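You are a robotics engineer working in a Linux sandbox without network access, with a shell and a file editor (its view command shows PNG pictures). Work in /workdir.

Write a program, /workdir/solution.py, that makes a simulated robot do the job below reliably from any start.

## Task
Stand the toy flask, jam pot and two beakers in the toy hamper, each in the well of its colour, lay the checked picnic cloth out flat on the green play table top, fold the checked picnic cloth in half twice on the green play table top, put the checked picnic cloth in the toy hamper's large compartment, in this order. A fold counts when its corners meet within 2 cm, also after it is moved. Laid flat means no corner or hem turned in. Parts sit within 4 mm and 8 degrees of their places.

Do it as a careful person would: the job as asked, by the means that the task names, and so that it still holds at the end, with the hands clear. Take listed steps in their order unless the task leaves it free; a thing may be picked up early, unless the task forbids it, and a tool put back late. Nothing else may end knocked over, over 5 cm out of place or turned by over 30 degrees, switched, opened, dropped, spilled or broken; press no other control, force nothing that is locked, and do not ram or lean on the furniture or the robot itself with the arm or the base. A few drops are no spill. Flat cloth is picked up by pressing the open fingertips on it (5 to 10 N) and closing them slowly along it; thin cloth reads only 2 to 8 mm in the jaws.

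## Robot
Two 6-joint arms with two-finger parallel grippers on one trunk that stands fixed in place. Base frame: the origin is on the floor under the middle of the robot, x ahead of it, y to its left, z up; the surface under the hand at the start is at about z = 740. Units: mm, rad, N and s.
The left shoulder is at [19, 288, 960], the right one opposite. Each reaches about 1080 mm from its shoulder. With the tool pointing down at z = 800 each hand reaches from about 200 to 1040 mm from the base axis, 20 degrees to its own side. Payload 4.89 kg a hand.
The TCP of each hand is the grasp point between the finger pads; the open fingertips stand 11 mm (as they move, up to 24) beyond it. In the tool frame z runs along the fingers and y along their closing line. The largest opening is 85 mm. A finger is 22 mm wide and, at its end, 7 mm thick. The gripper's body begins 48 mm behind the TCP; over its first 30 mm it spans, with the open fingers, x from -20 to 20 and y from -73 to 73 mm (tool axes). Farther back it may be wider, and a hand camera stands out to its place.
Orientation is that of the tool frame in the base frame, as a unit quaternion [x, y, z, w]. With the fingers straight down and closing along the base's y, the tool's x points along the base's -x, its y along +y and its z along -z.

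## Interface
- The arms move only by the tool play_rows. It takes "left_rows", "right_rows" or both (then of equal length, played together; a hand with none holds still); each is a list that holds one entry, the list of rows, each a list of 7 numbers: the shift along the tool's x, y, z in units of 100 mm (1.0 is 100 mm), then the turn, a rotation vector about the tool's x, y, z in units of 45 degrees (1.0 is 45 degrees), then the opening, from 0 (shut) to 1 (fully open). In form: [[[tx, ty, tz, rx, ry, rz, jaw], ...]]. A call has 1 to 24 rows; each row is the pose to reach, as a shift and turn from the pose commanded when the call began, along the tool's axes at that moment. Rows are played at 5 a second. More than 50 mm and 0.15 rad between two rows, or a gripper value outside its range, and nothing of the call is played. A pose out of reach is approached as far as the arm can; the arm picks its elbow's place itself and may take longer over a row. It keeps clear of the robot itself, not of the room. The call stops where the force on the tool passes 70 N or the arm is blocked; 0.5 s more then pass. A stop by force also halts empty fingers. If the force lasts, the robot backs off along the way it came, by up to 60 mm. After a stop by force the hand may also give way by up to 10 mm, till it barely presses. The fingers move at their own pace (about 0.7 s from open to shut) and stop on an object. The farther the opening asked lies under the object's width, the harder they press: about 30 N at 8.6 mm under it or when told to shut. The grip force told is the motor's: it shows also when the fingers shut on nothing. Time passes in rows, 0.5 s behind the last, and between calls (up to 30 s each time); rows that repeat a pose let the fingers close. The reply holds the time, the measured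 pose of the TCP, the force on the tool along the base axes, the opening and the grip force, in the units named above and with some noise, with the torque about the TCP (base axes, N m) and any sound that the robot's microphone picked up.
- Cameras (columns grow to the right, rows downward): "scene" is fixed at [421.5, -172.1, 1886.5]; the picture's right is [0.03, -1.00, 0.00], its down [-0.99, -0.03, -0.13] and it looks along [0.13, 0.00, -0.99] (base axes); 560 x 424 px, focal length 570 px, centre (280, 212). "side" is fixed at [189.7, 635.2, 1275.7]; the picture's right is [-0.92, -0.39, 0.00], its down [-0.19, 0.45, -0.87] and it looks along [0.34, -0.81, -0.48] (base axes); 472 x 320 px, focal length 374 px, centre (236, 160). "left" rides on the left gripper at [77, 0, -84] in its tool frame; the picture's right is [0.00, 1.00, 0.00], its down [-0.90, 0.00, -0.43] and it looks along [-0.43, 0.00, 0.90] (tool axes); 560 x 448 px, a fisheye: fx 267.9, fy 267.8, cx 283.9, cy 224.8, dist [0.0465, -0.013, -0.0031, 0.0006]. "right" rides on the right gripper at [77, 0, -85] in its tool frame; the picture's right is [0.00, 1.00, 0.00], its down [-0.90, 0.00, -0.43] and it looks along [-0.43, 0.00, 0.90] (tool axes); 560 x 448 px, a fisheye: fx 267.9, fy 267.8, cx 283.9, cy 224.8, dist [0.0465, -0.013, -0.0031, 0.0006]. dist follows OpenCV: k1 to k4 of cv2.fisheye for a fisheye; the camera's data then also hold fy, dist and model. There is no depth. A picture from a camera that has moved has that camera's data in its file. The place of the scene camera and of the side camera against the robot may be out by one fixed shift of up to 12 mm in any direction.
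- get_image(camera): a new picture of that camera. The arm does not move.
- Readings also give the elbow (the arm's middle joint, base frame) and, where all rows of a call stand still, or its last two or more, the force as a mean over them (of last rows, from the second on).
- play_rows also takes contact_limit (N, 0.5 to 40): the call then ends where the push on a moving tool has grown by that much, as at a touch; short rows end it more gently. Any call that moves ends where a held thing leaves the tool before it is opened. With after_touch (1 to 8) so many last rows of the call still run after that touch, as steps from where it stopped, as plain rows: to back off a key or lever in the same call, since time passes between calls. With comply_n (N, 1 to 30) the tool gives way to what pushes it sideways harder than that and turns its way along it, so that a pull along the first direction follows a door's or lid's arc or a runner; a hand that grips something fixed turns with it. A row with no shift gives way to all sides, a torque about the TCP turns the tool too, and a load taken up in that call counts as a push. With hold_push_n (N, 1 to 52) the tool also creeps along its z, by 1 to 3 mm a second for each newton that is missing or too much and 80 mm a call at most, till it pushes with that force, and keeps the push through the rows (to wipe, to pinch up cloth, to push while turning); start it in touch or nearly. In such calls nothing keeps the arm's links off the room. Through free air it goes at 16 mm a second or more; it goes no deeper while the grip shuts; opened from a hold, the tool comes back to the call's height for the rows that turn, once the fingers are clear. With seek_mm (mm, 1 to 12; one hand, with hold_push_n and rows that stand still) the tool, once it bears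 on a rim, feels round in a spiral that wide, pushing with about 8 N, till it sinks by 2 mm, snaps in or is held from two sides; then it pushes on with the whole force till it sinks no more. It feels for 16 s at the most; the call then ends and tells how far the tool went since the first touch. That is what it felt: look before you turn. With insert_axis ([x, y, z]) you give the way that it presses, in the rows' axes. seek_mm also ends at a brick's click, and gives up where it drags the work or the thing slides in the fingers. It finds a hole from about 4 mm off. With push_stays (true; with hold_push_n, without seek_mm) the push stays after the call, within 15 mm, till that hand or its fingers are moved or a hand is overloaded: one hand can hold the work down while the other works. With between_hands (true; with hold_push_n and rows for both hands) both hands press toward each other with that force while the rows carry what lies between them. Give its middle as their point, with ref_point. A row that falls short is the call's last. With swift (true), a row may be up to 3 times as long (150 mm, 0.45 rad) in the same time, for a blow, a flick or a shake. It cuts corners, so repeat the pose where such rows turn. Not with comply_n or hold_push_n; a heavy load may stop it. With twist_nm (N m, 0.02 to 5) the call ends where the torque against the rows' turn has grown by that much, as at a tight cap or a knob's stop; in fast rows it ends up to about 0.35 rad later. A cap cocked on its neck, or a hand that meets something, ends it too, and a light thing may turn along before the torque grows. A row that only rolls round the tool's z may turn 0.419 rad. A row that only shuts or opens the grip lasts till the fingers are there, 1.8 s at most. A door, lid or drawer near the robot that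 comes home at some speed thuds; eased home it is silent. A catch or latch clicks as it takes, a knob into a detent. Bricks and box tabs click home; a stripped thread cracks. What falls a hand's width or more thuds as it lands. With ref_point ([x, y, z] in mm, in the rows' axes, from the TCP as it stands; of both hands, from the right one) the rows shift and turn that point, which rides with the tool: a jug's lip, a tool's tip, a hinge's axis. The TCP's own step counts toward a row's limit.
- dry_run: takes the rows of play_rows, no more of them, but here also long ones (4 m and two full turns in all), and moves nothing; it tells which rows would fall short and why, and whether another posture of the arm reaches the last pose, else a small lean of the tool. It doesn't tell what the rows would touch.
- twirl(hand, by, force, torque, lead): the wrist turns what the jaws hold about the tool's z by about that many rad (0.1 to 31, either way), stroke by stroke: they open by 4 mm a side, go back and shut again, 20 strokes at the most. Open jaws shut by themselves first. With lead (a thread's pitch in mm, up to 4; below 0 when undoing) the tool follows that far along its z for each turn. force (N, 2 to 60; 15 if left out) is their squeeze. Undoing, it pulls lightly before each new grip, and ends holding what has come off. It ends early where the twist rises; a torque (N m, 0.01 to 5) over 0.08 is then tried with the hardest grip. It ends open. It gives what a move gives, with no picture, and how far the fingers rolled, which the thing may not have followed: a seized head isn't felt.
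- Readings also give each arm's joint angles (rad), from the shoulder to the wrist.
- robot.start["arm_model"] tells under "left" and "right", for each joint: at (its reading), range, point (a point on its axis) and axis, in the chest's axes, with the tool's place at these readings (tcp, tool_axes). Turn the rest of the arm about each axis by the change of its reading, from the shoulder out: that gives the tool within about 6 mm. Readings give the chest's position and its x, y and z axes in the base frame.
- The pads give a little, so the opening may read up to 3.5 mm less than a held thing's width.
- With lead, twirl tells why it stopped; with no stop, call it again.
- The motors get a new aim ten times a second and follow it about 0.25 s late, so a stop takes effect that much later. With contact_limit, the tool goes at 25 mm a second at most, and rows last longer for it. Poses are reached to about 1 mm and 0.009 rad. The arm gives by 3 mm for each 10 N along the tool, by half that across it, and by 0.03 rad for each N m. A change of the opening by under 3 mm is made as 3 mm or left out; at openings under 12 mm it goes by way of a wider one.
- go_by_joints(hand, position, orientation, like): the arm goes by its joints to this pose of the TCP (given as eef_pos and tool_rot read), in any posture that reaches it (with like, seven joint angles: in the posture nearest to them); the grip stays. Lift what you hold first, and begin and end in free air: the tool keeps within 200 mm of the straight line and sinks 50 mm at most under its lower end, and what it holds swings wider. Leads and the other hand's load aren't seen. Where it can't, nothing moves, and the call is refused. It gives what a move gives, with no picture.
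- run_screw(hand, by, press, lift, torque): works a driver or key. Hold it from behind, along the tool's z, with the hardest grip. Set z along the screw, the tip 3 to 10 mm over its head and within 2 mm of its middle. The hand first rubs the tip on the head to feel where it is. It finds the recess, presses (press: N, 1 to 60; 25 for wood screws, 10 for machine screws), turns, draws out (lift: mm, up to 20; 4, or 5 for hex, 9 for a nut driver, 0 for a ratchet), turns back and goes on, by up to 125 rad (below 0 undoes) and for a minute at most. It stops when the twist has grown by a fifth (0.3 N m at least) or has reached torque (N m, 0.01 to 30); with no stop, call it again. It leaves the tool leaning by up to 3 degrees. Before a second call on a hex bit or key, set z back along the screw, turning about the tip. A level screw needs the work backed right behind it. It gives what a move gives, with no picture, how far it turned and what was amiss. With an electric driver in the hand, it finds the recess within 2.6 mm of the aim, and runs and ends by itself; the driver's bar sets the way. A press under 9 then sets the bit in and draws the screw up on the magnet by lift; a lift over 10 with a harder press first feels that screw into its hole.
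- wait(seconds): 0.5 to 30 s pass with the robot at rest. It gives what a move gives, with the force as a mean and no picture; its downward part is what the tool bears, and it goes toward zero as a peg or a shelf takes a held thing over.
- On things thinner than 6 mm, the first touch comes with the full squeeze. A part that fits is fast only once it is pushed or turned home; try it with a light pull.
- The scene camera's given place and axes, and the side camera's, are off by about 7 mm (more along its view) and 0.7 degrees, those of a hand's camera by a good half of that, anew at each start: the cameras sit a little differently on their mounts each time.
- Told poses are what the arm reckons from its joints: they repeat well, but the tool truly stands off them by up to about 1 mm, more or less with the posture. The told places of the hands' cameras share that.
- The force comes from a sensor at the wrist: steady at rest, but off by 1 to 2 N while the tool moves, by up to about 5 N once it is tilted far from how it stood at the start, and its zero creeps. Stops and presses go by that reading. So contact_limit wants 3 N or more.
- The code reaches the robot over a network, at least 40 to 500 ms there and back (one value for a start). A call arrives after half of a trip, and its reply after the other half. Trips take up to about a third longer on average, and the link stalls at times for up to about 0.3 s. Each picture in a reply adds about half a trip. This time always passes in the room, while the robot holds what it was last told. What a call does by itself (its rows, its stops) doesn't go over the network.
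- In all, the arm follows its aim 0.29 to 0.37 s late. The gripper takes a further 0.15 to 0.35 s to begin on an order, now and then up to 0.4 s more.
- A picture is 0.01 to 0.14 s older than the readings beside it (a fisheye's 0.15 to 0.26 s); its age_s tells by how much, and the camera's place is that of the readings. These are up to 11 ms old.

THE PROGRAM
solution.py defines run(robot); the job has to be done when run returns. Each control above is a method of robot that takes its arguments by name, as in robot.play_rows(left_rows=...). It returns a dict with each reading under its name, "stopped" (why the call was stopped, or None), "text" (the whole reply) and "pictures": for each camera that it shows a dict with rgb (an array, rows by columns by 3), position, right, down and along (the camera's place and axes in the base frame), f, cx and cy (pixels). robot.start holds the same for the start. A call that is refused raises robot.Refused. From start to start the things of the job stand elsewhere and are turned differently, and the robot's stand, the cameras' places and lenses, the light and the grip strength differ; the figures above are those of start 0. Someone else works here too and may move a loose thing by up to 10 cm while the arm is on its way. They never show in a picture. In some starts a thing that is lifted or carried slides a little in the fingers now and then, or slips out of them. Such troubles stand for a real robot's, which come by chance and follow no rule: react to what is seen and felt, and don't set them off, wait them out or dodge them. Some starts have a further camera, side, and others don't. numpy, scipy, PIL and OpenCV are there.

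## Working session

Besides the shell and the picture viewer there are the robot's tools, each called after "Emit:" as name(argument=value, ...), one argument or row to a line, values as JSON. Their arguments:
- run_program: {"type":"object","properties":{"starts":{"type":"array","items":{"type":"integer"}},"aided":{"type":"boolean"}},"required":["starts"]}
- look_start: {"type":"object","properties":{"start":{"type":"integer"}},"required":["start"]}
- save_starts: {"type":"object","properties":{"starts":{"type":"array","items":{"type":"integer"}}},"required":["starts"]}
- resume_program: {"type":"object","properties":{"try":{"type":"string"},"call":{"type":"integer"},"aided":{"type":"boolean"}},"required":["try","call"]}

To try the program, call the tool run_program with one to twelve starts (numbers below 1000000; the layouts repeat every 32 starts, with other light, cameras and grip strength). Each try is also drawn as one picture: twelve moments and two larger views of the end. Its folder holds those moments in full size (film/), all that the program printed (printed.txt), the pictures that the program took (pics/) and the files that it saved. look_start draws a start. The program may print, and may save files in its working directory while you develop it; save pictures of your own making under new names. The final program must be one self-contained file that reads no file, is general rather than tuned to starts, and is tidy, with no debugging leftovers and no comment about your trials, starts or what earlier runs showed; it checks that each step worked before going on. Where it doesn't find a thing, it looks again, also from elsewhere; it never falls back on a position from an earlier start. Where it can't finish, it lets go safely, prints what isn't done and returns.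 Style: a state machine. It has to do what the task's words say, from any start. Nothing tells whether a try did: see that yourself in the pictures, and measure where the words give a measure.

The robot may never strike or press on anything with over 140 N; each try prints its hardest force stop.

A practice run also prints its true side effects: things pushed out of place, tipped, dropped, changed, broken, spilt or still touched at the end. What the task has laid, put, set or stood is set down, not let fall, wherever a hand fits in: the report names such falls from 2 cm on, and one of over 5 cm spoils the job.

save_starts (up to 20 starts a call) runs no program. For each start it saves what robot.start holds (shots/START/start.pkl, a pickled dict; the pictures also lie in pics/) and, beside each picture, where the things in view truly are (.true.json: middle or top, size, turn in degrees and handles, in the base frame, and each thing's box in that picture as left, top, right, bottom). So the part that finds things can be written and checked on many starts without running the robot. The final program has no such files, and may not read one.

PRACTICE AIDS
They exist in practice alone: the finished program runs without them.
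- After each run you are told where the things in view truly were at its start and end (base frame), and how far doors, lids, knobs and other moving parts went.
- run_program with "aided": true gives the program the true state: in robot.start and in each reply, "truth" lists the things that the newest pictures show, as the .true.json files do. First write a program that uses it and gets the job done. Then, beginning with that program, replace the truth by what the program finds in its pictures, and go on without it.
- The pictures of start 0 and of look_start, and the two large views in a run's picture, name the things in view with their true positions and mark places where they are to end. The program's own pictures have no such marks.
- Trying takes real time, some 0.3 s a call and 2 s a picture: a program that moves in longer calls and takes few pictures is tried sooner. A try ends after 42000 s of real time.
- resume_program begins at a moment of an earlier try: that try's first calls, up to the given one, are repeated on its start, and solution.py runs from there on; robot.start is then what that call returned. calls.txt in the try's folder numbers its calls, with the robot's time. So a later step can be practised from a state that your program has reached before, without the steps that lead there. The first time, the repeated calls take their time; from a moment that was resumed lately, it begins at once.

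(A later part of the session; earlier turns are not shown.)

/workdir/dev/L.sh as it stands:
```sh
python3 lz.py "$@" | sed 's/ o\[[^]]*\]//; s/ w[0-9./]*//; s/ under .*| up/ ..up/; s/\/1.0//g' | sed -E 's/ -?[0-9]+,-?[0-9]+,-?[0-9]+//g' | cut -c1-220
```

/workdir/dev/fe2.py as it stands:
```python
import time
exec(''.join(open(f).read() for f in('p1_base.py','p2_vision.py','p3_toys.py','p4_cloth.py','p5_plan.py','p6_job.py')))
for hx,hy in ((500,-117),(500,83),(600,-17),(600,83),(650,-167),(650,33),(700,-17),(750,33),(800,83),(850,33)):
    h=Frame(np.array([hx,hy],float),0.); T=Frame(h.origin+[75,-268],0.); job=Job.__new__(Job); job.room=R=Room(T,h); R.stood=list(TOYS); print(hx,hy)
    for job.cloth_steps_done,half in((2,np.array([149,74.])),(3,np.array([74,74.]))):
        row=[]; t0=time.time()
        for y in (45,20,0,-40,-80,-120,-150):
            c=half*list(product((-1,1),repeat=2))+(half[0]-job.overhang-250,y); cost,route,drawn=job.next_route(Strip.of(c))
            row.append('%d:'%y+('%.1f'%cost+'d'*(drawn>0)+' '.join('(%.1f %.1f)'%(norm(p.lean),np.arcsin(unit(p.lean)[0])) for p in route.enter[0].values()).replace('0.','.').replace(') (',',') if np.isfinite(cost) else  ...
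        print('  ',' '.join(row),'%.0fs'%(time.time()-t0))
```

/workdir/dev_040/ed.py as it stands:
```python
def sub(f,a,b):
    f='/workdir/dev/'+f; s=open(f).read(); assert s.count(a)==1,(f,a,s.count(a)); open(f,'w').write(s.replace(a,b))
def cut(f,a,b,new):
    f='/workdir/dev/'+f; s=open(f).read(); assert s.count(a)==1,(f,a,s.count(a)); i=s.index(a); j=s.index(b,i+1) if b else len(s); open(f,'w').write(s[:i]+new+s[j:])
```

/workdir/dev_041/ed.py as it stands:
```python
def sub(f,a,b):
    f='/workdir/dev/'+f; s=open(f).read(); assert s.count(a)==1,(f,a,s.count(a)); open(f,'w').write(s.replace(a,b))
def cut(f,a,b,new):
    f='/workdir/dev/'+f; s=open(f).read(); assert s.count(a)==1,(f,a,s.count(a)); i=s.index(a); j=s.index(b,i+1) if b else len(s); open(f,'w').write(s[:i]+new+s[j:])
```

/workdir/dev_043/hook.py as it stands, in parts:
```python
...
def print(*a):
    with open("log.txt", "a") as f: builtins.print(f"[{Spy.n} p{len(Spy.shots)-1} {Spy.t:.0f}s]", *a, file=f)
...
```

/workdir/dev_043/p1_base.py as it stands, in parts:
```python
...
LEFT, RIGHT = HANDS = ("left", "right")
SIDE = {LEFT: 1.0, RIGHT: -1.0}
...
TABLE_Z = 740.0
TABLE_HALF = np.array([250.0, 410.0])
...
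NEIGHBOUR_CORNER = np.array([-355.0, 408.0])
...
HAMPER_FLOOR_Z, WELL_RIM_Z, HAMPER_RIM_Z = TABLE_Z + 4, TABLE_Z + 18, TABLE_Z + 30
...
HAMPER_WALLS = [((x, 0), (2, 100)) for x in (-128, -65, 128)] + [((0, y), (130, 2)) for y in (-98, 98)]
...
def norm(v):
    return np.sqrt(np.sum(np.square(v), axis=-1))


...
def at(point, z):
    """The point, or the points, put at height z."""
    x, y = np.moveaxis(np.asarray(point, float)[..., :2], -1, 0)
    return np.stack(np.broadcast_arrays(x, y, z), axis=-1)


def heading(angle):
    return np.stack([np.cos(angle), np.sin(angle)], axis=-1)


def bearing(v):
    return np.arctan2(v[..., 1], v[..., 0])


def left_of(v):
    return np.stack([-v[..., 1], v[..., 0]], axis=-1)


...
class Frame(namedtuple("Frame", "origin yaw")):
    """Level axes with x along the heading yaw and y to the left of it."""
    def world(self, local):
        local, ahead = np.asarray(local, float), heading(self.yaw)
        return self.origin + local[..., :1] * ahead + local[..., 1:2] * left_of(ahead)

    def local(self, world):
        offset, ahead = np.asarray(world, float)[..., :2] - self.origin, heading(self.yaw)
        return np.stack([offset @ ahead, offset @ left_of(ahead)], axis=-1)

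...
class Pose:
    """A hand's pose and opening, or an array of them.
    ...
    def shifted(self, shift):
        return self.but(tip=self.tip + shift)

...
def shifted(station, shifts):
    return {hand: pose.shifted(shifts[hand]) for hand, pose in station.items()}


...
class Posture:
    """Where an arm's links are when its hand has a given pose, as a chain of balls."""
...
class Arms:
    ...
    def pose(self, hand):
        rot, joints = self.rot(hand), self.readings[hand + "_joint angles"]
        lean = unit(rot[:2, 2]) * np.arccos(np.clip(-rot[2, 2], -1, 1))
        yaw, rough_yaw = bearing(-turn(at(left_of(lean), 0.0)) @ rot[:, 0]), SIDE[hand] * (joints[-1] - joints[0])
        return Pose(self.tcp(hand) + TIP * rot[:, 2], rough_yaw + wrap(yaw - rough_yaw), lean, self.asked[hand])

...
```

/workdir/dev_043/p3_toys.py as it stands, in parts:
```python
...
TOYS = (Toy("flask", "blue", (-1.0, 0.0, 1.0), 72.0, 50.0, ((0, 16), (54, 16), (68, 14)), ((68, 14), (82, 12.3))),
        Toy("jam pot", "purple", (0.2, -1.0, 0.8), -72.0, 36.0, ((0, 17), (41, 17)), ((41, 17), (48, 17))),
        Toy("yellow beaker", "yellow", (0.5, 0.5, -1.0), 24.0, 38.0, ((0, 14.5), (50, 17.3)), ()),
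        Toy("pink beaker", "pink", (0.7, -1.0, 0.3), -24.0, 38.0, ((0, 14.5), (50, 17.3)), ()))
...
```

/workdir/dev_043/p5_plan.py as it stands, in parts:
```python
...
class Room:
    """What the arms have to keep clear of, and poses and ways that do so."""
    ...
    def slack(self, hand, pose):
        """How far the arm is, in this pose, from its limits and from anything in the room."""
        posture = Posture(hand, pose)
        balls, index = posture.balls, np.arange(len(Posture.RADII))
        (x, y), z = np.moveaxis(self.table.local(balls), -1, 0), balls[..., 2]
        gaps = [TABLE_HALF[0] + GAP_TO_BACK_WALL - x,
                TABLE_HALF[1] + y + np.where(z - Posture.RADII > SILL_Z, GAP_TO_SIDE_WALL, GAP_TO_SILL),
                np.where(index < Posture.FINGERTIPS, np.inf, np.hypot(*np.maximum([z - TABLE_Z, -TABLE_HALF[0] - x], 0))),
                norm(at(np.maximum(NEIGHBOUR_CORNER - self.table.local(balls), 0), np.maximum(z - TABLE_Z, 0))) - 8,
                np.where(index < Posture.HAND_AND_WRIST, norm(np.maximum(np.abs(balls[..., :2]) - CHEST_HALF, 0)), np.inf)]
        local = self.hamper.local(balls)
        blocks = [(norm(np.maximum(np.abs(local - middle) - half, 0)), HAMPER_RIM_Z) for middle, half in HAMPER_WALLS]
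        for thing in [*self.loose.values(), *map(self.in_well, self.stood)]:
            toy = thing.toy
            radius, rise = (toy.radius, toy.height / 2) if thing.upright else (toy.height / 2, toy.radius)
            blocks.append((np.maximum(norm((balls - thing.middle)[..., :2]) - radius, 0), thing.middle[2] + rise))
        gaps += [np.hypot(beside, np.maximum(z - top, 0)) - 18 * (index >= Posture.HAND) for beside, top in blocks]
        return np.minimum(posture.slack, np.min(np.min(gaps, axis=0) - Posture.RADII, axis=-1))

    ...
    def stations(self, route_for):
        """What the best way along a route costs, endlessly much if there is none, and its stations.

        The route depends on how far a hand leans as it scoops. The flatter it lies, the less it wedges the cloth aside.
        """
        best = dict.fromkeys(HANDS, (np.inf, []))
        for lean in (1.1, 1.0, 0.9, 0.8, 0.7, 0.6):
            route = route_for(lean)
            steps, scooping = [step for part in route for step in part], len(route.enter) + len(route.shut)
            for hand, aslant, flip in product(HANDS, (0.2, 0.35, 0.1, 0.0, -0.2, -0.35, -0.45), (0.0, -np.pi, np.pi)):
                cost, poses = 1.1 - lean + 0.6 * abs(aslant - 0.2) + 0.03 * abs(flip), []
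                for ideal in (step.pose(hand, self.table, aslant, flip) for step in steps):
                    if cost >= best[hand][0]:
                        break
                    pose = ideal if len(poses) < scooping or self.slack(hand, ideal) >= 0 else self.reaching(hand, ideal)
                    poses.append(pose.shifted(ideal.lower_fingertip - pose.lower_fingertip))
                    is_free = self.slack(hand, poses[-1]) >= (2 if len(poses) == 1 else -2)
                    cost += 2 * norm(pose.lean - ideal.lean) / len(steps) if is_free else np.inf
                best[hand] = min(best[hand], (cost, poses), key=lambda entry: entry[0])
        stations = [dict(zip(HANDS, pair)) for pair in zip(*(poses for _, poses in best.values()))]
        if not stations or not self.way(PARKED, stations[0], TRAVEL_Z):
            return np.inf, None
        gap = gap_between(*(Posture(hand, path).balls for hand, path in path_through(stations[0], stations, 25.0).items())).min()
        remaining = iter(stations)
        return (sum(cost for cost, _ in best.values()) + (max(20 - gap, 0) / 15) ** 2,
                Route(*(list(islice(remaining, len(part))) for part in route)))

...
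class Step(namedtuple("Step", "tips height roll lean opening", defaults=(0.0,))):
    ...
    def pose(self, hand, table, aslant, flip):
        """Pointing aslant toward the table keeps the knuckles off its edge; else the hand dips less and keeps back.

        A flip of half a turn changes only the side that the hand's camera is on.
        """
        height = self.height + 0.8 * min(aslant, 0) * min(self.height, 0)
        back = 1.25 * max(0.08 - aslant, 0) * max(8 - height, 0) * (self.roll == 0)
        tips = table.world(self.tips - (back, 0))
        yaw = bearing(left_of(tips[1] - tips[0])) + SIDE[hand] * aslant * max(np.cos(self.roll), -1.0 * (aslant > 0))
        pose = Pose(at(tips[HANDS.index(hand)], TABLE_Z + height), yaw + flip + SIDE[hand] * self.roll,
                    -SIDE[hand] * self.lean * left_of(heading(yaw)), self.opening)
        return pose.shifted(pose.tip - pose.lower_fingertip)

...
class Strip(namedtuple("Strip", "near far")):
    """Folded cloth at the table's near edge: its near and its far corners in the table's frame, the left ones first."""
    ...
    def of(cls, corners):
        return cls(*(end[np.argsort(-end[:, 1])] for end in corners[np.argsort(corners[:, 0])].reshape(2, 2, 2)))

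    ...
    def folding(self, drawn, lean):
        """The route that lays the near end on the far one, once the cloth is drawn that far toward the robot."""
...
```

```bash
cd /workdir/dev; grep -n "!\|While" ../runs/043_start130/log.txt | cut -c1-330; sh L.sh 043 130
```

```text
169:[360 p95 923s]   ! 62.4 62.4 ['stopped in row 3 (right hand): the force on the tool passed its limit at 70 N (the readings are from after the']
170:[360 p95 923s] While trying to fold the cloth in half again: stopped in row 3 (right hand): the force on the tool passed its limit at 70 N (the readings are from after the stop); the commanded pose is now the measured one
178:[373 p97 952s]   ! 62.4 62.4 ['stopped in row 3 (right hand): the force on the tool passed its limit at 90 N (the readings are from after the']
179:[373 p97 952s] While trying to fold the cloth in half again: stopped in row 3 (right hand): the force on the tool passed its limit at 90 N (the readings are from after the stop); the commanded pose is now the measured one
187:[386 p99 982s]   ! 62.4 62.4 ['stopped in row 6 (right hand): the force on the tool passed its limit at 158 N (the readings are from after th']
188:[386 p99 982s] While trying to fold the cloth in half again: stopped in row 6 (right hand): the force on the tool passed its limit at 158 N (the readings are from after the stop); the commanded pose is now the measured one

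--- 130 >p25 .2^56
102s LAY 1/0.7  c0.6 @135 >p29 .39^34
151s LAY 3  c0.7 @150 >p33 .4^35
200s LAY 1/0.0 -/0.4  c1.4 @0 str173 >p38 .53^31
255s LAY 1/0.0 -/0.3  c0.9 @0 str144 >p43 .62^30
306s LAY 3 -/0.8  c1.9 @0 str190 >p48 .91^25 255 u17 z3 P-2 >p49 .94^17 272 u10 z4 P2- >p51 .96^13 284 u12 z4 P12 >p53 .97^10 287 u11 z4 U3:10 >p55 .97^10 286 u10 z4
440s LAY 2 1  c1.2 @0 >p58 .94^15 280 u11 z4 P01 >p60 .95^14 282 u9 z3 P23 >p62 .96^11 287 u9 z3 U1:7 >p64 .97^10 287 u8 z3
542s FOLD1 c0.3 @0 w2.4 >p66 .49^22 S28 b14.0
597s LAY 3  c0.5 @134 >p72 .57^36
645s LAY 3/0.4 -/0.0  c1.4 @0 str242 >p77 .73^27
710s LAY 0 3/0.7  c1.8 @0 >p79 .93^15 278 u11 z3 P23 >p81 .95^14 285 u7 z2 P30 >p83 .95^15 289 u8 z3 P30 >p85 .95^15 290 u9 z3 U1:7 >p87 .96^15 290 u8 z3
814s FOLD1 c0.3 @0 >p89 .5^13 S6 b12.0 sl >p92 .51^12 S6 sl >p94 .49^11 S6 !! stopped in row 3 (right hand): the force on the tool passed its limit >p96 .49^11 S6 !! stopped in row 3 (right hand): the force on the tool p
992s LAY 0  c0.5 @74 >p105 .5^35
1044s LAY 1 -/0.0  c1.9 @-105 str213 >p110 .79^31 P-- >p111 .85^29 240 u21 z12 P1- >p112 .85^29 242 u23 z12
1154s Not done: lay the cloth out flat; fold the cloth in half; fold the cloth in half again; put the cloth in the hamper.
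```

```bash
cd /workdir/dev; for s in 120 174 175 96 99 132 101 137 140 94 97; do grep -H "!\|While" ../runs/043_start$s/log.txt | sed 's/..\/runs\/043_start//; s/\/log.txt//' | cut -c1-210; done
```

```text
174:[364 p100 950s]   ! 0.0 0.0 ["left hand out of reach, approached as far as the arm can: row 5 (row 5: the arm would meet the robot's body; s"]
96:[293 p80 848s]   ! 53.2 53.2 ['the left forearm leant on something, up to 71 N', 'stopped in row 5 (left hand): the arm was blocked (forearm on something outside); the commanded pose is now th']
96:[293 p80 848s] While trying to fold the cloth in half again: stopped in row 5 (left hand): the arm was blocked (forearm on something outside); the commanded pose is now the measured one
96:[306 p82 882s]   ! 53.2 53.2 ['the left forearm leant on something, up to 68 N', 'stopped in row 5 (left hand): the arm was blocked (forearm on something outside); the commanded pose is now th']
96:[306 p82 882s] While trying to fold the cloth in half again: stopped in row 5 (left hand): the arm was blocked (forearm on something outside); the commanded pose is now the measured one
96:[307 p82 888s]   ! 85.1 85.1 ['the left forearm leant on something, up to 33 N']
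96:[319 p84 915s]   ! 53.2 53.2 ['the left forearm leant on something, up to 64 N', 'stopped in row 6 (left hand): the arm was blocked (forearm on something outside); the commanded pose is now th']
96:[319 p84 915s] While trying to fold the cloth in half again: stopped in row 6 (left hand): the arm was blocked (forearm on something outside); the commanded pose is now the measured one
96:[320 p84 921s]   ! 85.1 85.1 ['the left forearm leant on something, up to 11 N']
96:[428 p110 1246s]   ! 53.2 60.4 ['the left forearm leant on something, up to 67 N', 'stopped in row 5 (left hand): the arm was blocked (forearm on something outside); the commanded pose is now th']
96:[428 p110 1246s] While trying to fold the cloth in half again: stopped in row 5 (left hand): the arm was blocked (forearm on something outside); the commanded pose is now the measured one
96:[441 p112 1280s]   ! 53.2 60.4 ['the left forearm leant on something, up to 67 N', 'stopped in row 6 (left hand): the arm was blocked (forearm on something outside); the commanded pose is now th']
96:[441 p112 1280s] While trying to fold the cloth in half again: stopped in row 6 (left hand): the arm was blocked (forearm on something outside); the commanded pose is now the measured one
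96:[454 p114 1313s]   ! 53.2 60.4 ['the left forearm leant on something, up to 66 N', 'stopped in row 6 (left hand): the arm was blocked (forearm on something outside); the commanded pose is now th']
96:[454 p114 1313s] While trying to fold the cloth in half again: stopped in row 6 (left hand): the arm was blocked (forearm on something outside); the commanded pose is now the measured one
96:[455 p114 1319s]   ! 85.1 85.1 ['the left forearm leant on something, up to 9 N']
101:[291 p75 705s]   ! 48.3 48.0 ['left hand out of reach, approached as far as the arm can: row 10 (row 10: joint 3 at its end (1 is at the shou']
101:[388 p97 1000s]   ! 52.8 53.1 ['the left forearm leant on something, up to 36 N']
101:[434 p114 1085s]   ! 57.3 50.4 ['the left forearm leant on something, up to 61 N', 'stopped in row 6 (left hand): the arm was blocked (forearm on something outside); the commanded pose is now th']
101:[434 p114 1085s] While trying to put the cloth in the hamper: stopped in row 6 (left hand): the arm was blocked (forearm on something outside); the commanded pose is now the measured one
101:[447 p117 1111s]   ! 57.3 50.4 ['the left forearm leant on something, up to 55 N', 'stopped in row 6 (left hand): the arm was blocked (forearm on something outside); the commanded pose is now th']
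101:[447 p117 1111s] While trying to put the cloth in the hamper: stopped in row 6 (left hand): the arm was blocked (forearm on something outside); the commanded pose is now the measured one
101:[460 p120 1137s]   ! 57.3 50.4 ['the left forearm leant on something, up to 64 N', 'stopped in row 7 (left hand): the arm was blocked (forearm on something outside); the commanded pose is now th']
101:[460 p120 1137s] While trying to put the cloth in the hamper: stopped in row 7 (left hand): the arm was blocked (forearm on something outside); the commanded pose is now the measured one
101:[461 p120 1142s]   ! 85.2 85.2 ['the left forearm leant on something, up to 26 N']
137:[263 p68 711s]   ! 53.2 60.0 ['the left forearm leant on something, up to 74 N', 'stopped in row 5 (left hand): the arm was blocked (forearm on something outside); the commanded pose is now th']
137:[263 p68 711s] While trying to fold the cloth in half again: stopped in row 5 (left hand): the arm was blocked (forearm on something outside); the commanded pose is now the measured one
137:[276 p70 745s]   ! 53.2 60.0 ['the left forearm leant on something, up to 73 N', 'stopped in row 5 (left hand): the arm was blocked (forearm on something outside); the commanded pose is now th']
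137:[276 p70 745s] While trying to fold the cloth in half again: stopped in row 5 (left hand): the arm was blocked (forearm on something outside); the commanded pose is now the measured one
137:[289 p72 777s]   ! 53.2 60.0 ['the left forearm leant on something, up to 74 N', 'stopped in row 5 (left hand): the arm was blocked (forearm on something outside); the commanded pose is now th']
137:[289 p72 777s] While trying to fold the cloth in half again: stopped in row 5 (left hand): the arm was blocked (forearm on something outside); the commanded pose is now the measured one
137:[290 p72 783s]   ! 85.1 85.1 ['the left forearm leant on something, up to 7 N']
140:[192 p53 447s]   ! 53.2 48.1 ['the left forearm leant on something, up to 62 N', 'stopped in row 6 (left hand): the arm was blocked; the commanded pose is now the measured one']
140:[192 p53 447s] While trying to fold the cloth in half again: stopped in row 6 (left hand): the arm was blocked; the commanded pose is now the measured one
140:[193 p53 452s]   ! 85.1 85.1 ['the left forearm leant on something, up to 17 N']
140:[204 p54 476s]   ! 53.2 48.1 ['the left forearm leant on something, up to 55 N', 'stopped in row 6 (left hand): the arm was blocked (forearm on something outside); the commanded pose is now th']
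140:[204 p54 476s] While trying to fold the cloth in half again: stopped in row 6 (left hand): the arm was blocked (forearm on something outside); the commanded pose is now the measured one
140:[205 p54 481s]   ! 85.1 85.1 ['the left forearm leant on something, up to 15 N']
140:[216 p55 505s]   ! 53.2 48.1 ['the left forearm leant on something, up to 67 N', 'stopped in row 5 (left hand): the arm was blocked (forearm on something outside); the commanded pose is now th']
140:[216 p55 505s] While trying to fold the cloth in half again: stopped in row 5 (left hand): the arm was blocked (forearm on something outside); the commanded pose is now the measured one
140:[476 p117 1209s]   ! 52.8 48.5 ['the left forearm leant on something, up to 59 N', 'stopped in row 5 (left hand): the arm was blocked (forearm on something outside); the commanded pose is now th']
140:[476 p117 1209s] While trying to fold the cloth in half again: stopped in row 5 (left hand): the arm was blocked (forearm on something outside); the commanded pose is now the measured one
140:[489 p119 1239s]   ! 53.2 48.5 ['the left forearm leant on something, up to 71 N', 'stopped in row 5 (left hand): the arm was blocked (forearm on something outside); the commanded pose is now th']
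140:[489 p119 1239s] While trying to fold the cloth in half again: stopped in row 5 (left hand): the arm was blocked (forearm on something outside); the commanded pose is now the measured one
140:[502 p121 1268s]   ! 52.8 48.5 ['the left forearm leant on something, up to 68 N', 'stopped in row 6 (left hand): the arm was blocked (forearm on something outside); the commanded pose is now th']
140:[502 p121 1268s] While trying to fold the cloth in half again: stopped in row 6 (left hand): the arm was blocked (forearm on something outside); the commanded pose is now the measured one
140:[503 p121 1273s]   ! 84.7 85.1 ['the left forearm leant on something, up to 13 N']
94:[123 p40 259s]   ! 85.2 0.0 ['right hand out of reach, approached as far as the arm can: row 13 (row 13: joint 4 at its end (1 is at the sho']
94:[123 p40 259s] While trying to turn a corner of the cloth out: the right hand fell short of its pose
94:[124 p40 261s]   ! 85.2 44.4 ['right hand out of reach, approached as far as the arm can: row 4 (row 4: joint 4 at its end (1 is at the shoul']
97:[173 p51 415s]   ! 53.2 53.2 ['the left forearm leant on something, up to 9 N']
97:[507 p139 1270s]   ! 57.2 57.2 ['the left forearm leant on something, up to 48 N']
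97:[510 p141 1273s]   ! 3.6 6.8 ['the left forearm leant on something, up to 9 N']
```

```bash
cd /workdir/runs; sed -n 160,188p 043_start130/log.txt | cut -c1-200; sed -n '352,362p' 043_start130/calls.txt | tr '\n' ';'; echo; for s in 120 174 175 96 99 132 101 137 140 94 97; do echo "-- $s"; grep "slant\|felt\|leant" 043_start$s/log.txt | grep -v "85.1 85.1\|85.2 85.2" | cut -c1-75 | sed 's/the left forearm leant on something/LEANT/' | awk '{$2="";$3="";print}' | head -12 | tr '\n' '|' | cut -c1-600; echo; done
```

```text
[345 p92 886s] edge [ 325.6 -185. ] overhang [-11.3 -11.9] None
[345 p92 886s] slide [-120.6  -21.1] [31.1 -0. ] 0.0 ['0 0', '0 0']
[351 p94 903s] SEE 605,-137,1 606,-138,1 319,-135,2 318,-141,2 open 0.49 top 11 share 0.52 True [150. 290. 150. 290.] unev 7.3
[351 p94 903s] SPREAD 6 True
[351 p94 903s] edge [ 325.9 -185. ] overhang [15.3 15.7] [296.8 299. ]
[351 p94 903s] == FOLD_TWICE
[351 p94 903s] slant [(0.7, 0.2, -2.9), (0.8, -0.45, 0.4)]
[356 p95 916s] felt left True x 330.7 off -0.9 [0.5, 1.0, -2.0]
[358 p95 920s] felt right True x 306.6 off 2.3 [-3.5, -0.9, 1.7]
[360 p95 923s]   ! 62.4 62.4 ['stopped in row 3 (right hand): the force on the tool passed its limit at 70 N (the readings are from after the']
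[360 p95 923s] While trying to fold the cloth in half again: stopped in row 3 (right hand): the force on the tool passed its limit at 70 N (the readings are from after the stop); the commanded pose is
[364 p96 932s] SEE 605,-137,1 606,-138,1 319,-135,2 318,-141,2 open 0.49 top 11 share 0.52 True [150. 290. 150. 291.] unev 8.3
[364 p96 932s] SPREAD 6 True
[364 p96 932s] edge [ 326. -185.] overhang [15.  14.8] [296.8 299. ]
[364 p96 932s] == FOLD_TWICE
[364 p96 932s] slant [(0.7, 0.2, -2.9), (0.8, -0.45, 0.4)]
[369 p97 946s] felt left True x 330.7 off -0.9 [-0.3, 1.1, -2.0]
[371 p97 950s] felt right True x 306.7 off 2.3 [-3.0, -0.8, 1.7]
[373 p97 952s]   ! 62.4 62.4 ['stopped in row 3 (right hand): the force on the tool passed its limit at 90 N (the readings are from after the']
[373 p97 952s] While trying to fold the cloth in half again: stopped in row 3 (right hand): the force on the tool passed its limit at 90 N (the readings are from after the stop); the commanded pose is
[377 p98 962s] SEE 605,-137,1 606,-138,1 319,-135,2 318,-141,2 open 0.49 top 11 share 0.52 True [150. 290. 150. 291.] unev 7.0
[377 p98 962s] SPREAD 6 True
[377 p98 962s] edge [ 325.7 -185. ] overhang [15.  14.4] [296.8 299. ]
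[377 p98 962s] == FOLD_TWICE
[377 p98 962s] slant [(0.7, 0.2, -2.9), (0.8, -0.45, 0.4)]
[382 p99 975s] felt left True x 330.6 off -0.7 [-0.2, 1.3, -2.0]
[384 p99 979s] felt right True x 306.8 off 2.7 [-3.4, -1.1, 1.6]
[386 p99 982s]   ! 62.4 62.4 ['stopped in row 6 (right hand): the force on the tool passed its limit at 158 N (the readings are from after th']
[386 p99 982s] While trying to fold the cloth in half again: stopped in row 6 (right hand): the force on the tool passed its limit at 158 N (the readings are from after the stop); the commanded pose i
352 910.3 s play_rows;353 911.7 s play_rows;354 912.0 s get_image;355 913.9 s play_rows;356 916.4 s play_rows;357 917.4 s play_rows;358 920.4 s play_rows;359 921.5 s play_rows;360 922.7 s play_rows;361 928.3 s play_rows;362 930.0 s play_rows;
-- 120

-- 174

-- 175

-- 96
[284   slant [(1.0, 0.2, -2.9), (1.0, 0.2, -0.2)]|[289   felt left True x 428.8 off -0.7 [-2.2, -1.7, -1.6]|[291   felt right True x 428.6 off -0.6 [-1.0, -0.3, 2.2]|[293   ! 53.2 53.2 ['LEANT, up to 7|[297   slant [(1.0, 0.2, -2.9), (1.0, 0.2, -0.2)]|[302   felt left True x 428.8 off -0.6 [-2.4, -1.4, -1.9]|[304   felt right True x 428.6 off -0.4 [-0.2, 0.0, 2.7]|[306   ! 53.2 53.2 ['LEANT, up to 6|[310   slant [(1.0, 0.2, -2.9), (1.0, 0.2, -0.2)]|[315   felt left True x 428.6 off -0.7 [-0.8, -1.7, -1.2]|[317   felt right True x 428.5 off -0.5 [-0.6, -0.1, 1.9]|[319   ! 53.2 53.2 ['LEANT, up 

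-- 99
[154   slant [(0.9, 0.2, -2.9), (1.1, 0.2, -0.2)]|[159   felt left True x 479.9 off -2.9 [-0.5, 0.6, -2.1]|[161   felt right True x 478.3 off -2.7 [-3.9, -2.8, -1.7]|[201   slant [(0.9, 0.2, 0.2), (1.1, 0.2, -0.2)]|[205   felt left True x 480.2 off -2.0 [0.2, 0.8, -1.8]|[207   felt right True x 478.5 off -1.9 [-4.3, -3.4, -2.0]|

-- 132
[195   slant [(1.0, 0.2, -2.9), (0.8, 0.2, -0.2)]|[200   felt left True x 628.5 off -2.3 [1.6, 0.6, -0.8]|[202   felt right True x 631.4 off -0.2 [-1.8, 1.5, 2.8]|[242   slant [(1.0, 0.2, 0.2), (0.8, 0.2, -0.2)]|[246   felt left True x 629.0 off -1.4 [1.1, 1.2, -1.3]|[248   felt right True x 631.1 off 0.3 [-1.7, 0.4, 2.8]|

-- 101
[379   slant [(1.0, 0.2, -2.9), (1.0, 0.2, -0.2)]|[384   felt left True x 578.9 off -1.6 [0.8, 0.9, -0.3]|[386   felt right True x 579.2 off -1.3 [-2.4, 0.0, 1.1]|[388   ! 52.8 53.1 ['LEANT, up to|[426   slant [(1.0, 0.2, 0.2), (1.1, 0.2, -0.2)]|[430   felt left True x 579.2 off -0.4 [0.2, 0.0, -1.8]|[432   felt right True x 578.3 off -1.2 [-2.6, -0.3, 1.5]|[434   ! 57.3 50.4 ['LEANT, up to|[439   slant [(1.0, 0.2, 0.2), (1.1, 0.2, -0.2)]|[443   felt left True x 579.2 off -0.9 [0.2, -0.2, -0.8]|[445   felt right True x 578.1 off -0.9 [-2.3, 0.0, 0.9]|[447   ! 57.3 50.4 ['LEANT, up to|

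-- 137
[254   slant [(1.0, 0.35, -2.8), (0.9, 0.2, -0.2)]|[259   felt left True x 531.5 off 1.9 [-0.5, -0.8, -4.0]|[261   felt right True x 529.7 off 2.5 [-0.8, -1.7, -2.3]|[263   ! 53.2 60.0 ['LEANT, up to 7|[267   slant [(1.0, 0.35, -2.8), (0.9, 0.2, -0.2)]|[272   felt left True x 531.4 off 1.9 [-0.2, -0.9, -4.5]|[274   felt right True x 529.6 off 2.4 [-1.4, -2.5, -2.5]|[276   ! 53.2 60.0 ['LEANT, up to 7|[280   slant [(1.0, 0.35, -2.8), (0.9, 0.2, -0.2)]|[285   felt left True x 531.4 off 1.4 [-0.7, -1.0, -4.3]|[287   felt right True x 529.6 off 1.4 [-1.3, -2.7, -1.9]|[289   ! 53.2 60.0 ['LEANT, up

-- 140
[184   slant [(1.0, 0.2, -2.9), (1.1, 0.2, -0.2)]|[188   felt left True x 529.0 off 1.2 [4.6, -2.0, -0.3]|[190   felt right True x 528.6 off 2.8 [-0.8, 2.1, -0.5]|[192   ! 53.2 48.1 ['LEANT, up to 6|[196   slant [(1.0, 0.2, -3.0), (1.1, 0.2, -0.2)]|[200   felt left True x 529.4 off 1.5 [4.2, -1.8, 0.0]|[202   felt right True x 528.6 off 2.7 [-0.8, 2.5, -1.0]|[204   ! 53.2 48.1 ['LEANT, up to 5|[208   slant [(1.0, 0.2, -2.9), (1.1, 0.2, -0.2)]|[212   felt left True x 529.2 off 1.4 [4.6, -2.5, -1.3]|[214   felt right True x 528.8 off 2.8 [-1.1, 1.6, -0.9]|[216   ! 53.2 48.1 ['LEANT, up to 6|

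-- 94
[243   slant [(0.9, 0.2, -2.9), (1.1, 0.2, -0.2)]|[248   felt left True x 429.9 off 0.6 [-1.0, 0.4, 1.3]|[250   felt right True x 429.1 off 2.3 [-1.3, -1.4, -2.4]|[292   slant [(0.9, 0.2, 0.2), (1.1, 0.2, -0.2)]|[296   felt left True x 429.7 off 0.5 [-1.0, 1.0, 0.5]|[298   felt right True x 428.9 off 2.1 [-1.3, -1.3, -2.6]|

-- 97
[164   slant [(1.0, 0.2, -2.9), (1.0, 0.2, -0.2)]|[169   felt left True x 578.7 off -2.1 [-3.1, 0.7, -1.8]|[171   felt right True x 579.5 off -1.3 [-2.2, -0.7, 3.6]|[173   ! 53.2 53.2 ['LEANT, up to 9|[454   slant [(1.0, 0.2, -2.9), (1.0, 0.2, -0.2)]|[458   felt left True x 578.9 off -1.4 [-2.8, 0.8, -2.0]|[460   felt right True x 579.1 off -1.0 [-1.9, -0.8, 2.7]|[500   slant [(1.0, 0.2, 0.2), (1.0, 0.2, -0.2)]|[503   felt left True x 579.1 off -0.6 [-2.7, 0.7, -1.6]|[505   felt right True x 579.6 off 0.1 [-1.8, -0.2, 2.8]|[507   ! 57.2 57.2 ['LEANT, up to|[510   ! 3.6 6.8 ['LEANT, up to 9|
```

```bash
cd /workdir/dev; for s in 96 99 132 101 137 140 94 97; do grep "slide" ../runs/043_start$s/log.txt | head -4 | cut -d' ' -f5-7 | tr '\n' '|'; echo $s; done; cat > fe3.py <<'E'
import time,sys
exec(''.join(open(f).read() for f in('p1_base.py','p2_vision.py','p3_toys.py','p4_cloth.py','p5_plan.py','p6_job.py')))
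np.set_printoptions(precision=0,suppress=True,linewidth=200)
for tag,hx,hy,lean,a,y in (('96 hit',600,83,1.,.2,-20),('99 ok',650,33,.9,.2,0),('132 ok',800,83,1.,.2,-20),('101 light',750,-17,1.,.2,-20),('137 hit',700,83,1.,.35,-20),('140 hit',700,-17,1.,.2,-20),('94 ok',600,-17,.9,.2,-20),('97 light',750,33,1.,.2,-20)):
  h=Frame(np.array([hx,hy],float),0.); T=Frame(h.origin+[75,-268],0.); R=Room(T,h); R.stood=list(TOYS)
  half=np.array([149,74.]); c=half*list(product((-1,1),repeat=2))+(half[0]-18.5-250,y); r=Strip.of(c).folding(0,lean)
  for st in r.enter[3:5]:
    p=st.pose(LEFT,T,a,-np.pi); B=Posture(LEFT,p).balls
    print(tag,int(R.slack(LEFT,p)),*(at(T.local(B[i])+(250,0),B[i][2]-740) for i in (11,13,15,16)))
E
python3 fe3.py
```

```text
[-88.6 -20. ]|[-118.8  -20.3]|[-89.2 -20. ]|[-117.8  -20.|96
[-88.3  |[-118.9  |[-161.2  |[-201.2  |99
[-86.3 -20. ]|[-118.3  -19.4]|[-162.6  |[-202.7  |132
[-89.1 -20. ]|[-119.7  -20.6]|[-164.2  |[-204.3  |101
[-89.1  |[-120.  |137
[-89. -20.] [-46.7|[-119.8  -16.6]|[-88.8 -20. ]|[-117.7  -18.1]|140
[-88.3  |[-119.6  |[-162.4  |[-202.4  |94
[-88.6 -20. ]|[-120.2  -17.4]|[-88.8 -20. ]|[-119.4  -17.5]|97
96 hit 1 [-53. 266. 138.] [-113.  301.   66.] [-45. 417.  66.] [-49. 419. 163.]
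96 hit 2 [-53. 240. 138.] [-110.  277.   64.] [-36. 389.  64.] [-44. 394. 161.]
99 ok 4 [-49. 266. 157.] [-113.  306.   91.] [-42. 420.  91.] [-62. 433. 186.]
99 ok 5 [-49. 240. 157.] [-110.  282.   90.] [-34. 392.  90.] [-58. 409. 183.]
132 ok 3 [-53. 266. 138.] [-125.  294.   74.] [-77. 419.  74.] [-113.  433.  164.]
132 ok 5 [-53. 240. 138.] [-122.  270.   71.] [-69. 393.  71.] [-108.  409.  160.]
101 light 0 [-53. 266. 138.] [-112.  302.   65.] [-42. 416.  65.] [-80. 439. 152.]
101 light 2 [-53. 240. 138.] [-109.  277.   64.] [-36. 389.  64.] [-76. 415. 149.]
137 hit -1 [-83. 258. 138.] [-141.  288.   62.] [-80. 407.  62.] [-97. 415. 159.]
137 hit 3 [-83. 232. 138.] [-139.  264.   61.] [-72. 380.  61.] [-92. 391. 156.]
140 hit 0 [-53. 266. 138.] [-109.  304.   63.] [-34. 415.  63.] [-65. 435. 154.]
140 hit 1 [-53. 240. 138.] [-106.  279.   62.] [-28. 387.  62.] [-61. 411. 151.]
94 ok 5 [-49. 246. 157.] [-102.  293.   86.] [-13. 393.  86.] [-35. 413. 179.]
94 ok -1 [-49. 220. 157.] [-100.  268.   85.] [ -7. 365.  85.] [-32. 389. 177.]
97 light 3 [-53. 266. 138.] [-117.  299.   68.] [-56. 418.  68.] [-88. 435. 159.]
97 light 4 [-53. 240. 138.] [-114.  275.   66.] [-48. 391.  66.] [-84. 411. 155.]
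```

```bash
cd /workdir/dev; cat > ed9.py <<'E'
from ed import *
cut('p5_plan.py','''        """Pointing aslant toward the table''','''        return pose.shifted(pose.tip - pose.lower_fingertip)''','''        """Pointing aslant toward the table keeps the knuckles off its edge.

        A hand that has to lean the other way still closes along that edge; it dips less and keeps back while it is low.
        A flip of half a turn changes only the side that the hand's camera is on.
        """
        height = self.height + 0.4 * min(aslant, 0) * min(self.height, 0)
        back = 1.3 * self.lean * max(0.05 - aslant, 0) * max(8 - height, 0) * (self.roll == 0)
        tips = table.world(self.tips - (back, 0))
        ahead, skew = bearing(left_of(tips[1] - tips[0])), SIDE[hand] * aslant * max(np.cos(self.roll), -1.0 * (aslant > 0))
        pose = Pose(at(tips[HANDS.index(hand)], TABLE_Z + height), ahead + skew * (aslant > 0) + flip + SIDE[hand] * self.roll,
                    -SIDE[hand] * self.lean * left_of(heading(ahead + skew)), self.opening)
''')
sub('p5_plan.py','(0.2, 0.35, 0.1, 0.0, -0.2, -0.35, -0.45)','(0.2, 0.35, 0.1, 0.0, -0.2, -0.4, -0.55)')
sub('p5_plan.py','''                np.where(index < Posture.FINGERTIPS, np.inf, np.hypot(*np.maximum([z - TABLE_Z, -TABLE_HALF[0] - x], 0))),
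                norm(at(np.maximum(NEIGHBOUR_CORNER - self.table.local(balls), 0), np.maximum(z - TABLE_Z, 0))) - 8,
''','')
sub('p5_plan.py','''        blocks = [(norm(np.maximum(np.abs(local - middle) - half, 0)), HAMPER_RIM_Z) for middle, half in HAMPER_WALLS]
''','''        blocks = [(np.where(index < Posture.FINGERTIPS, np.inf, np.maximum(-TABLE_HALF[0] - x, 0)), TABLE_Z),
                  (norm(np.maximum(NEIGHBOUR_CORNER - self.table.local(balls), 0)), TABLE_Z + 4)]
        blocks += [(norm(np.maximum(np.abs(local - middle) - half, 0)), HAMPER_RIM_Z) for middle, half in HAMPER_WALLS]
''')
E
python3 ed9.py; grep -n "class Step" -A24 p5_plan.py | tail -8; python3 fe2.py | cut -c1-120
```

```text
376-                    -SIDE[hand] * self.lean * left_of(heading(ahead + skew)), self.opening)
377-        return pose.shifted(pose.tip - pose.lower_fingertip)
378-
379-    def opened(self, opening, out=0.0, up=0.0):
380-        return self._replace(tips=self.tips + out * OUTWARD, height=self.height + up, opening=opening)
381-
382-    def leaving(self, out, rise):
383-        """Steps that draw the lower fingertips out from under the cloth, with the upper ones well clear of it."""
500 -117
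   45:0.7(.7 .2,1.1 .2) 20:0.7(.6 .2,1.1 .2) 0:0.7(.6 .2,1.1 .2) -40:- -80:- -120:- -150:- 12s
   45:0.5(.6 .2,1.1 .2) 20:1.1(.6 .2,1.1 .2) 0:- -40:- -80:- -120:- -150:- 3s
500 83
   45:2.9d(.7 .1,.8 -.4) 20:2.2d(.8 .1,.8 -.4) 0:1.2(.9 .1,.8 -.4) -40:2.4d(.7 .2,.8 -.4) -80:2.7d(.7 .2,.8 -.4) -120:4.
   45:2.8(.8 .1,.8 -.4) 20:2.8(.8 .1,.8 -.4) 0:2.4(.8 .2,.8 -.4) -40:3.2(.7 .2,.8 -.4) -80:3.2(.7 .2,.8 -.4) -120:5.6(.7
600 -17
   45:0.7(.7 .1,1.1 .2) 20:0.5(.9 .3,1.1 .2) 0:0.4(.9 .2,1.1 .2) -40:0.6(.9 .3,1.1 .3) -80:1.0(.9 .3,.9 .3) -120:1.4(.8 
   45:0.2(.9 .2,1.1 .2) 20:0.2(.9 .2,1.1 .2) 0:0.2(.9 .2,1.1 .2) -40:0.4(.9 .3,1.1 .3) -80:0.7(.9 .3,.9 .3) -120:1.9(.8 
600 83
   45:1.2(.7 .1,.9 .1) 20:0.8(.9 .3,.9 .1) 0:0.7(.9 .2,.9 .1) -40:0.7(.9 .2,.9 .2) -80:1.0(.9 .2,.8 .2) -120:2.0d(.9 .2,
   45:1.2(.9 .2,.8 .1) 20:1.2(.9 .2,.8 .1) 0:1.2(.9 .2,.8 .1) -40:0.6(.9 .2,.9 .2) -80:1.2(.9 .2,.8 .2) -120:2.7(.9 .2,.
650 -167
   45:0.9d(.7 .0,1.1 .2) 20:1.1d(.7 .1,1.1 .2) 0:0.6(.9 .3,1.1 .2) -40:1.0d(.8 .3,1.1 .3) -80:1.7d(.7 .2,.9 .3) -120:- -
   45:0.2(.9 .2,1.1 .2) 20:0.3(.9 .3,1.1 .2) 0:0.3(.9 .3,1.1 .2) -40:0.5(.8 .3,1.1 .3) -80:1.7(.7 .2,.9 .3) -120:2.8(.7 
650 33
   45:0.8(.7 .0,1.1 .2) 20:0.6(.8 .1,1.1 .2) 0:0.4(.9 .2,1.1 .2) -40:0.6(.9 .2,1.1 .3) -80:0.9(.9 .2,.9 .3) -120:1.5d(.9
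   45:0.2(.9 .2,1.1 .2) 20:0.2(.9 .2,1.1 .2) 0:0.2(.9 .2,1.1 .2) -40:0.3(.9 .2,1.1 .3) -80:0.6(.9 .2,.9 .3) -120:1.6(.9 
700 -17
   45:0.7(.7 .0,1.1 .2) 20:0.8d(.8 .1,1.1 .2) 0:0.4(.9 .1,1.1 .2) -40:0.6(.9 .2,1.1 .3) -80:1.0(.9 .2,.9 .3) -120:1.5d(.
   45:0.2(.9 .2,1.1 .2) 20:0.2(.9 .2,1.1 .2) 0:0.2(.9 .2,1.1 .2) -40:0.3(.9 .2,1.1 .3) -80:0.6(.9 .2,.9 .3) -120:1.6(.9 
750 33
   45:1.0d(.7 .0,1.1 .2) 20:0.9d(.8 .0,1.0 .2) 0:0.7(.8 .0,1.0 .2) -40:0.8(.9 .2,.9 .2) -80:1.3(.9 .2,.8 .3) -120:- -150
   45:0.2(.9 .2,1.1 .2) 20:0.3(.9 .2,1.0 .2) 0:0.3(.9 .2,1.0 .2) -40:0.6(.9 .2,.9 .2) -80:1.0(.9 .2,.8 .3) -120:- -150:-
800 83
   45:1.4d(.7 .0,1.0 .3) 20:1.3d(.8 .0,.9 .1) 0:1.0(.9 .3,.9 .1) -40:1.0(.9 .2,.8 .2) -80:1.3(1.0 .2,.6 .2) -120:- -150:
   45:0.4(.9 .2,1.0 .3) 20:0.6(.9 .2,.9 .3) 0:1.1(.9 .2,.8 .2) -40:1.2(.9 .2,.8 .2) -80:1.3(1.0 .2,.6 .2) -120:- -150:- 
850 33
   45:- 20:- 0:1.1d(.9 .3,.9 .2) -40:1.3d(.9 .2,.8 .2) -80:- -120:- -150:- 29s
   45:0.3(.9 .2,1.1 .3) 20:0.6(.9 .2,.9 .2) 0:0.6(.9 .2,.9 .2) -40:1.2(.9 .2,.8 .2) -80:1.3(1.0 .2,.6 .2) -120:- -150:- 
```

```bash
cd /workdir/dev; sh L.sh 043 120 174 175 99 94
```

```text
--- 120 >p25 .21^66
115s LAY 3/0.9  c0.9 @150 >p29 .36^42
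163s LAY -  c0.8 @75 >p33 .32^62
210s LAY 1 -/0.0  c2.3 @0 str185 >p38 .33^39
271s LAY 1  c1.0 @75 >p42 .46^34
326s LAY 1 -/0.2  c2.9 @-179 str236 >p47 .76^23
403s LAY 0 1/0.9  c4.5 @0 >p49 .89^21 265 u24 z21 P-0 >p50 .89^17 263 u18 z15 P-0 >p51 .9^17 260 u28 z15 P-1 >p52 .91^17 260 u18 z15 U-:18 >p53 .94^22 269 u16 z15 P01 >p54 .94^19 279 u20 z15 U3:20 >p55 .94^22 274 u16 z22
612s LAY 1 2/0.9  c3.2 @15 >p61 .94^21 284 u8 z21 P23 >p63 .95^22 284 u8 z22 U3:8 >p65 .95^22 284 u12 z22
702s LAY 2 1  c2.9 @0 >p68 .96^20 288 u9 z20 U3:8 >p70 .96^21 287 u9 z21
776s FOLD1 c2.2 @0 >p72 .5^22 S20 b14.0
819s LAY 2  c0.9 @75 >p78 .36^31
873s LAY 0 2/0.7  c4.6 @45 str188 >p83 .47^27
939s LAY 0 3/0.0  c1.8 @0 str181 >p88 .48^29
1006s LAY -/0.3 2/0.0  c3.7 @15 str150 >p93 .47^28
1083s LAY -/0.9 3/0.0  c2.1 @15 str145 >p98 .46^33
1161s Not done: lay the cloth out flat; fold the cloth in half; fold the cloth in half again; put the cloth in the hamper.
--- 174 >p25 .27^59
89s LAY 3  c1.2 @150 >p29 .39^46
136s LAY 1  c1.2 @119 >p33 .52^31
187s LAY 1 -/0.2  c3.9 @-180 str238 >p38 .66^27
244s LAY 1 2  c4.1 @0 str201 >p43 .86^17 266 u8 z11 P03 >p45 .9^17 262 u12 z9 P21 >p47 .9^16 268 u13 z9 P21 >p49 .91^16 269 u12 z9 P03 >p51 .92^16 266 u15 z9 P10 >p52 .92^14 268 u11 z9
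388s LAY 3 0  c6.2 @-179 >p55 .84^17 261 u18 z7 P0-:70 >p56 .87^18 266 u12 z9 P03 >p58 .9^15 269 u9 z8 P--E >p60 .91^15 261 u7 z8 P21 >p62 .9^16 260 u7 z8 U3:6 >p64 .91^16 259 u8 z9
521s LAY 1 2  c4.4 @0 >p67 .92^11 273 u6 z8 P03 >p69 .92^12 275 u4 z8 P21 >p71 .92^10 274 u4 z8 P03 >p73 .93^12 274 u6 z8 P21 >p75 .93^12 273 u6 z8
635s LAY 3 0  c6.3 @-180 >p78 .88^16 266 u15 z7 P03 >p79 .89^15 269 u14 z7 P03 >p80 .9^15 269 u14 z8 P21 >p82 .9^15 268 u14 z8 P21 >p84 .92^15 267 u14 z8 P10 >p86 .93^13 274 u7 z8
763s LAY 1 2  c4.6 @0 >p89 .91^17 274 u20 z7 P21 >p90 .92^15 272 u12 z8 P21:40 >p92 .93^12 273 u5 z8 P03 >p94 .94^10 274 u4 z8 P03 >p96 .92^11 271 u6 z7
877s LAY 3 0  c6.4 @-179 >p99 .88^16 258 u17 z7 P03 >p100 .89^15 264 u18 z7 P03 >p101 .89^13 269 u10 z7 P--E >p103 .93^12 267 u6 z3 P21 >p105 .92^13 265 u8 z3 U3:6 >p107 .92^13 265 u8 z3
1007s LAY 1 2  c4.4 @0 >p110 .92^12 274 u8 z3 P03 >p112 .92^10 275 u4 z3 P21 >p114 .92^10 274 u4 z3 P03 >p116 .93^9 277 u6 z3 P21 >p118 .93^11 273 u6 z3
1120s Not done: lay the cloth out flat; fold the cloth in half; fold the cloth in half again; put the cloth in the hamper.
--- 175 >p25 .3^65
113s LAY -  c0.9 @119 >p29 .35^49
170s LAY 2  c1.0 @105 >p33 .38^29
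228s LAY 2  c1.1 @120 >p37 .54^24
287s LAY 3 2/0.2  c2.9 @90 str185 >p42 .76^33 P-3:70 >p43 .83^30 243 u28 z2 P-- >p44 .93^10 279 u10 z1 P--E:40 >p46 .96^8 283 u9 z2 P21 >p48 .95^10 282 u9 z2 P10 >p50 .96^9 286 u7 z2 U0:6 >p52 .96^9 288 u9 z2 U1:9 >p54 .
499s FOLD1 c1.3 @0 >p58 .48^17 S17 b15.0
545s LAY 2  c0.7 @120 >p64 .5^24
599s LAY 0/0.0 -/0.0  c5.2 @-104 str275 >p69 .49^24 >p70 .49^24
674s LAY 3  c0.8 @105 >p74 .45^36
735s LAY 3 -/0.0  c7.6 @-164 str248 >p79 .65^20
806s LAY 3 0  c7.1 @90 >p83 .75^33 P21 >p84 .78^25 P3-:40 >p85 .84^18 248 u34 z3
900s LAY 3 0  c6.5 @89 >p87 .84^18 253 u30 z9 P-1 >p88 .84^17 261 u27 z8 P03 >p89 .85^17 257 u26 z7 P3- >p90 .86^18 260 u25 z7 P21 >p91 .85^17 256 u27 z7 P1-E:70 >p92 .87^17 256 u29 z7 P03 >p93 .87^17 254 u28 z7 P-- >p94
1078s LAY 3 -/0.4  c5.7 @-179 str206 >p97 .84^21 244 u16 z7 P-1 >p98 .87^17 258 u27 z4
1163s Not done: lay the cloth out flat; fold the cloth in half; fold the cloth in half again; put the cloth in the hamper.
--- 99 >p25 .22^64
95s LAY 3/0.9  c1.2 @150 >p29 .52^35
146s LAY 3/0.6 -/0.1  c2.1 @-180 str194 >p34 .79^26
204s LAY 1 0  c4.5 @-90 >p36 .92^19 270 u7 z1 P12 >p38 .97^11 292 u7 z2 U3:7 >p40 .97^11 293 u6 z2
278s FOLD1 c0.4 @0 >p42 .5^12 S5 b8.0 sl >p45 .52^9 S4 sl >p47 .51^9 S5
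    ..up p53 0 ^141 | down p55 [2.1, 2.1] ^23 >p58 .26^14 S10 b2.0 sl >p61 .26^14 S10 sl >p63 .26^9 S10
    under p67 [61.9, 51.2] ^9 | shut p69 [2.7, 6.3] ^22 | down p71 [2.3, 4.0] ^39
495s END open 0.26 top 23 [0.82, 0.87, 0.75, 0.88] share 0.26 [149. 145. 145. 148.] unev 2.8 [-6.2  4.9] S10
--- 94 >p27 .22^65
102s LAY 3/0.5  c0.9 @150 >p31 .39^39
149s LAY 1 -/0.1  c1.0 @0 str158 >p36 .91^18 274 u20 z5 P1- >p37 .92^18 269 u17 z3 P1- >p38 .93^18 269 u14 z4 P-3 >p39 .93^18 265 u11 z4 !! the right hand fell short of its pose >p41 .92^19 262 u15 z4 P-3:40 >p42 .92^18 
305s LAY 1 0  c4.7 @-105 >p47 .96^16 284 u14 z3 P12 >p49 .96^15 288 u13 z3 U0:7 >p51 .96^15 287 u14 z3 U1:7 >p52 .98^9 292 u12 z4 U3:12 >p54 .98^8 292 u11 z4
416s LAY 2 1  c2.0 @0 >p57 .97^14 285 u11 z3 P12 >p59 .99^10 291 u11 z3 U3:10 >p61 .99^10 291 u10 z3 U0:6 >p63 .99^10 292 u9 z3
502s FOLD1 c0.5 @0 >p65 .51^11 S9 b8.0 sl >p68 .51^11 S8 sl >p70 .5^11 >p71 .5^11 S8
    ..up p77 0 ^143 | down p79 [2.7, 2.4] ^26 >p82 .26^16 S12 b4.0 sl >p85 .27^16 S11 sl >p87 .26^9 S11
    under p92 [62.1, 51.2] ^9 | shut p94 [6.8, 6.5] ^14 | down p96 [3.6, 4.8] ^39
728s END open 0.26 top 18 [0.88, 0.8, 0.81, 0.86] share 0.26 [147. 143. 145. 146.] unev 3.8 [-9.  -3.1] S6
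```

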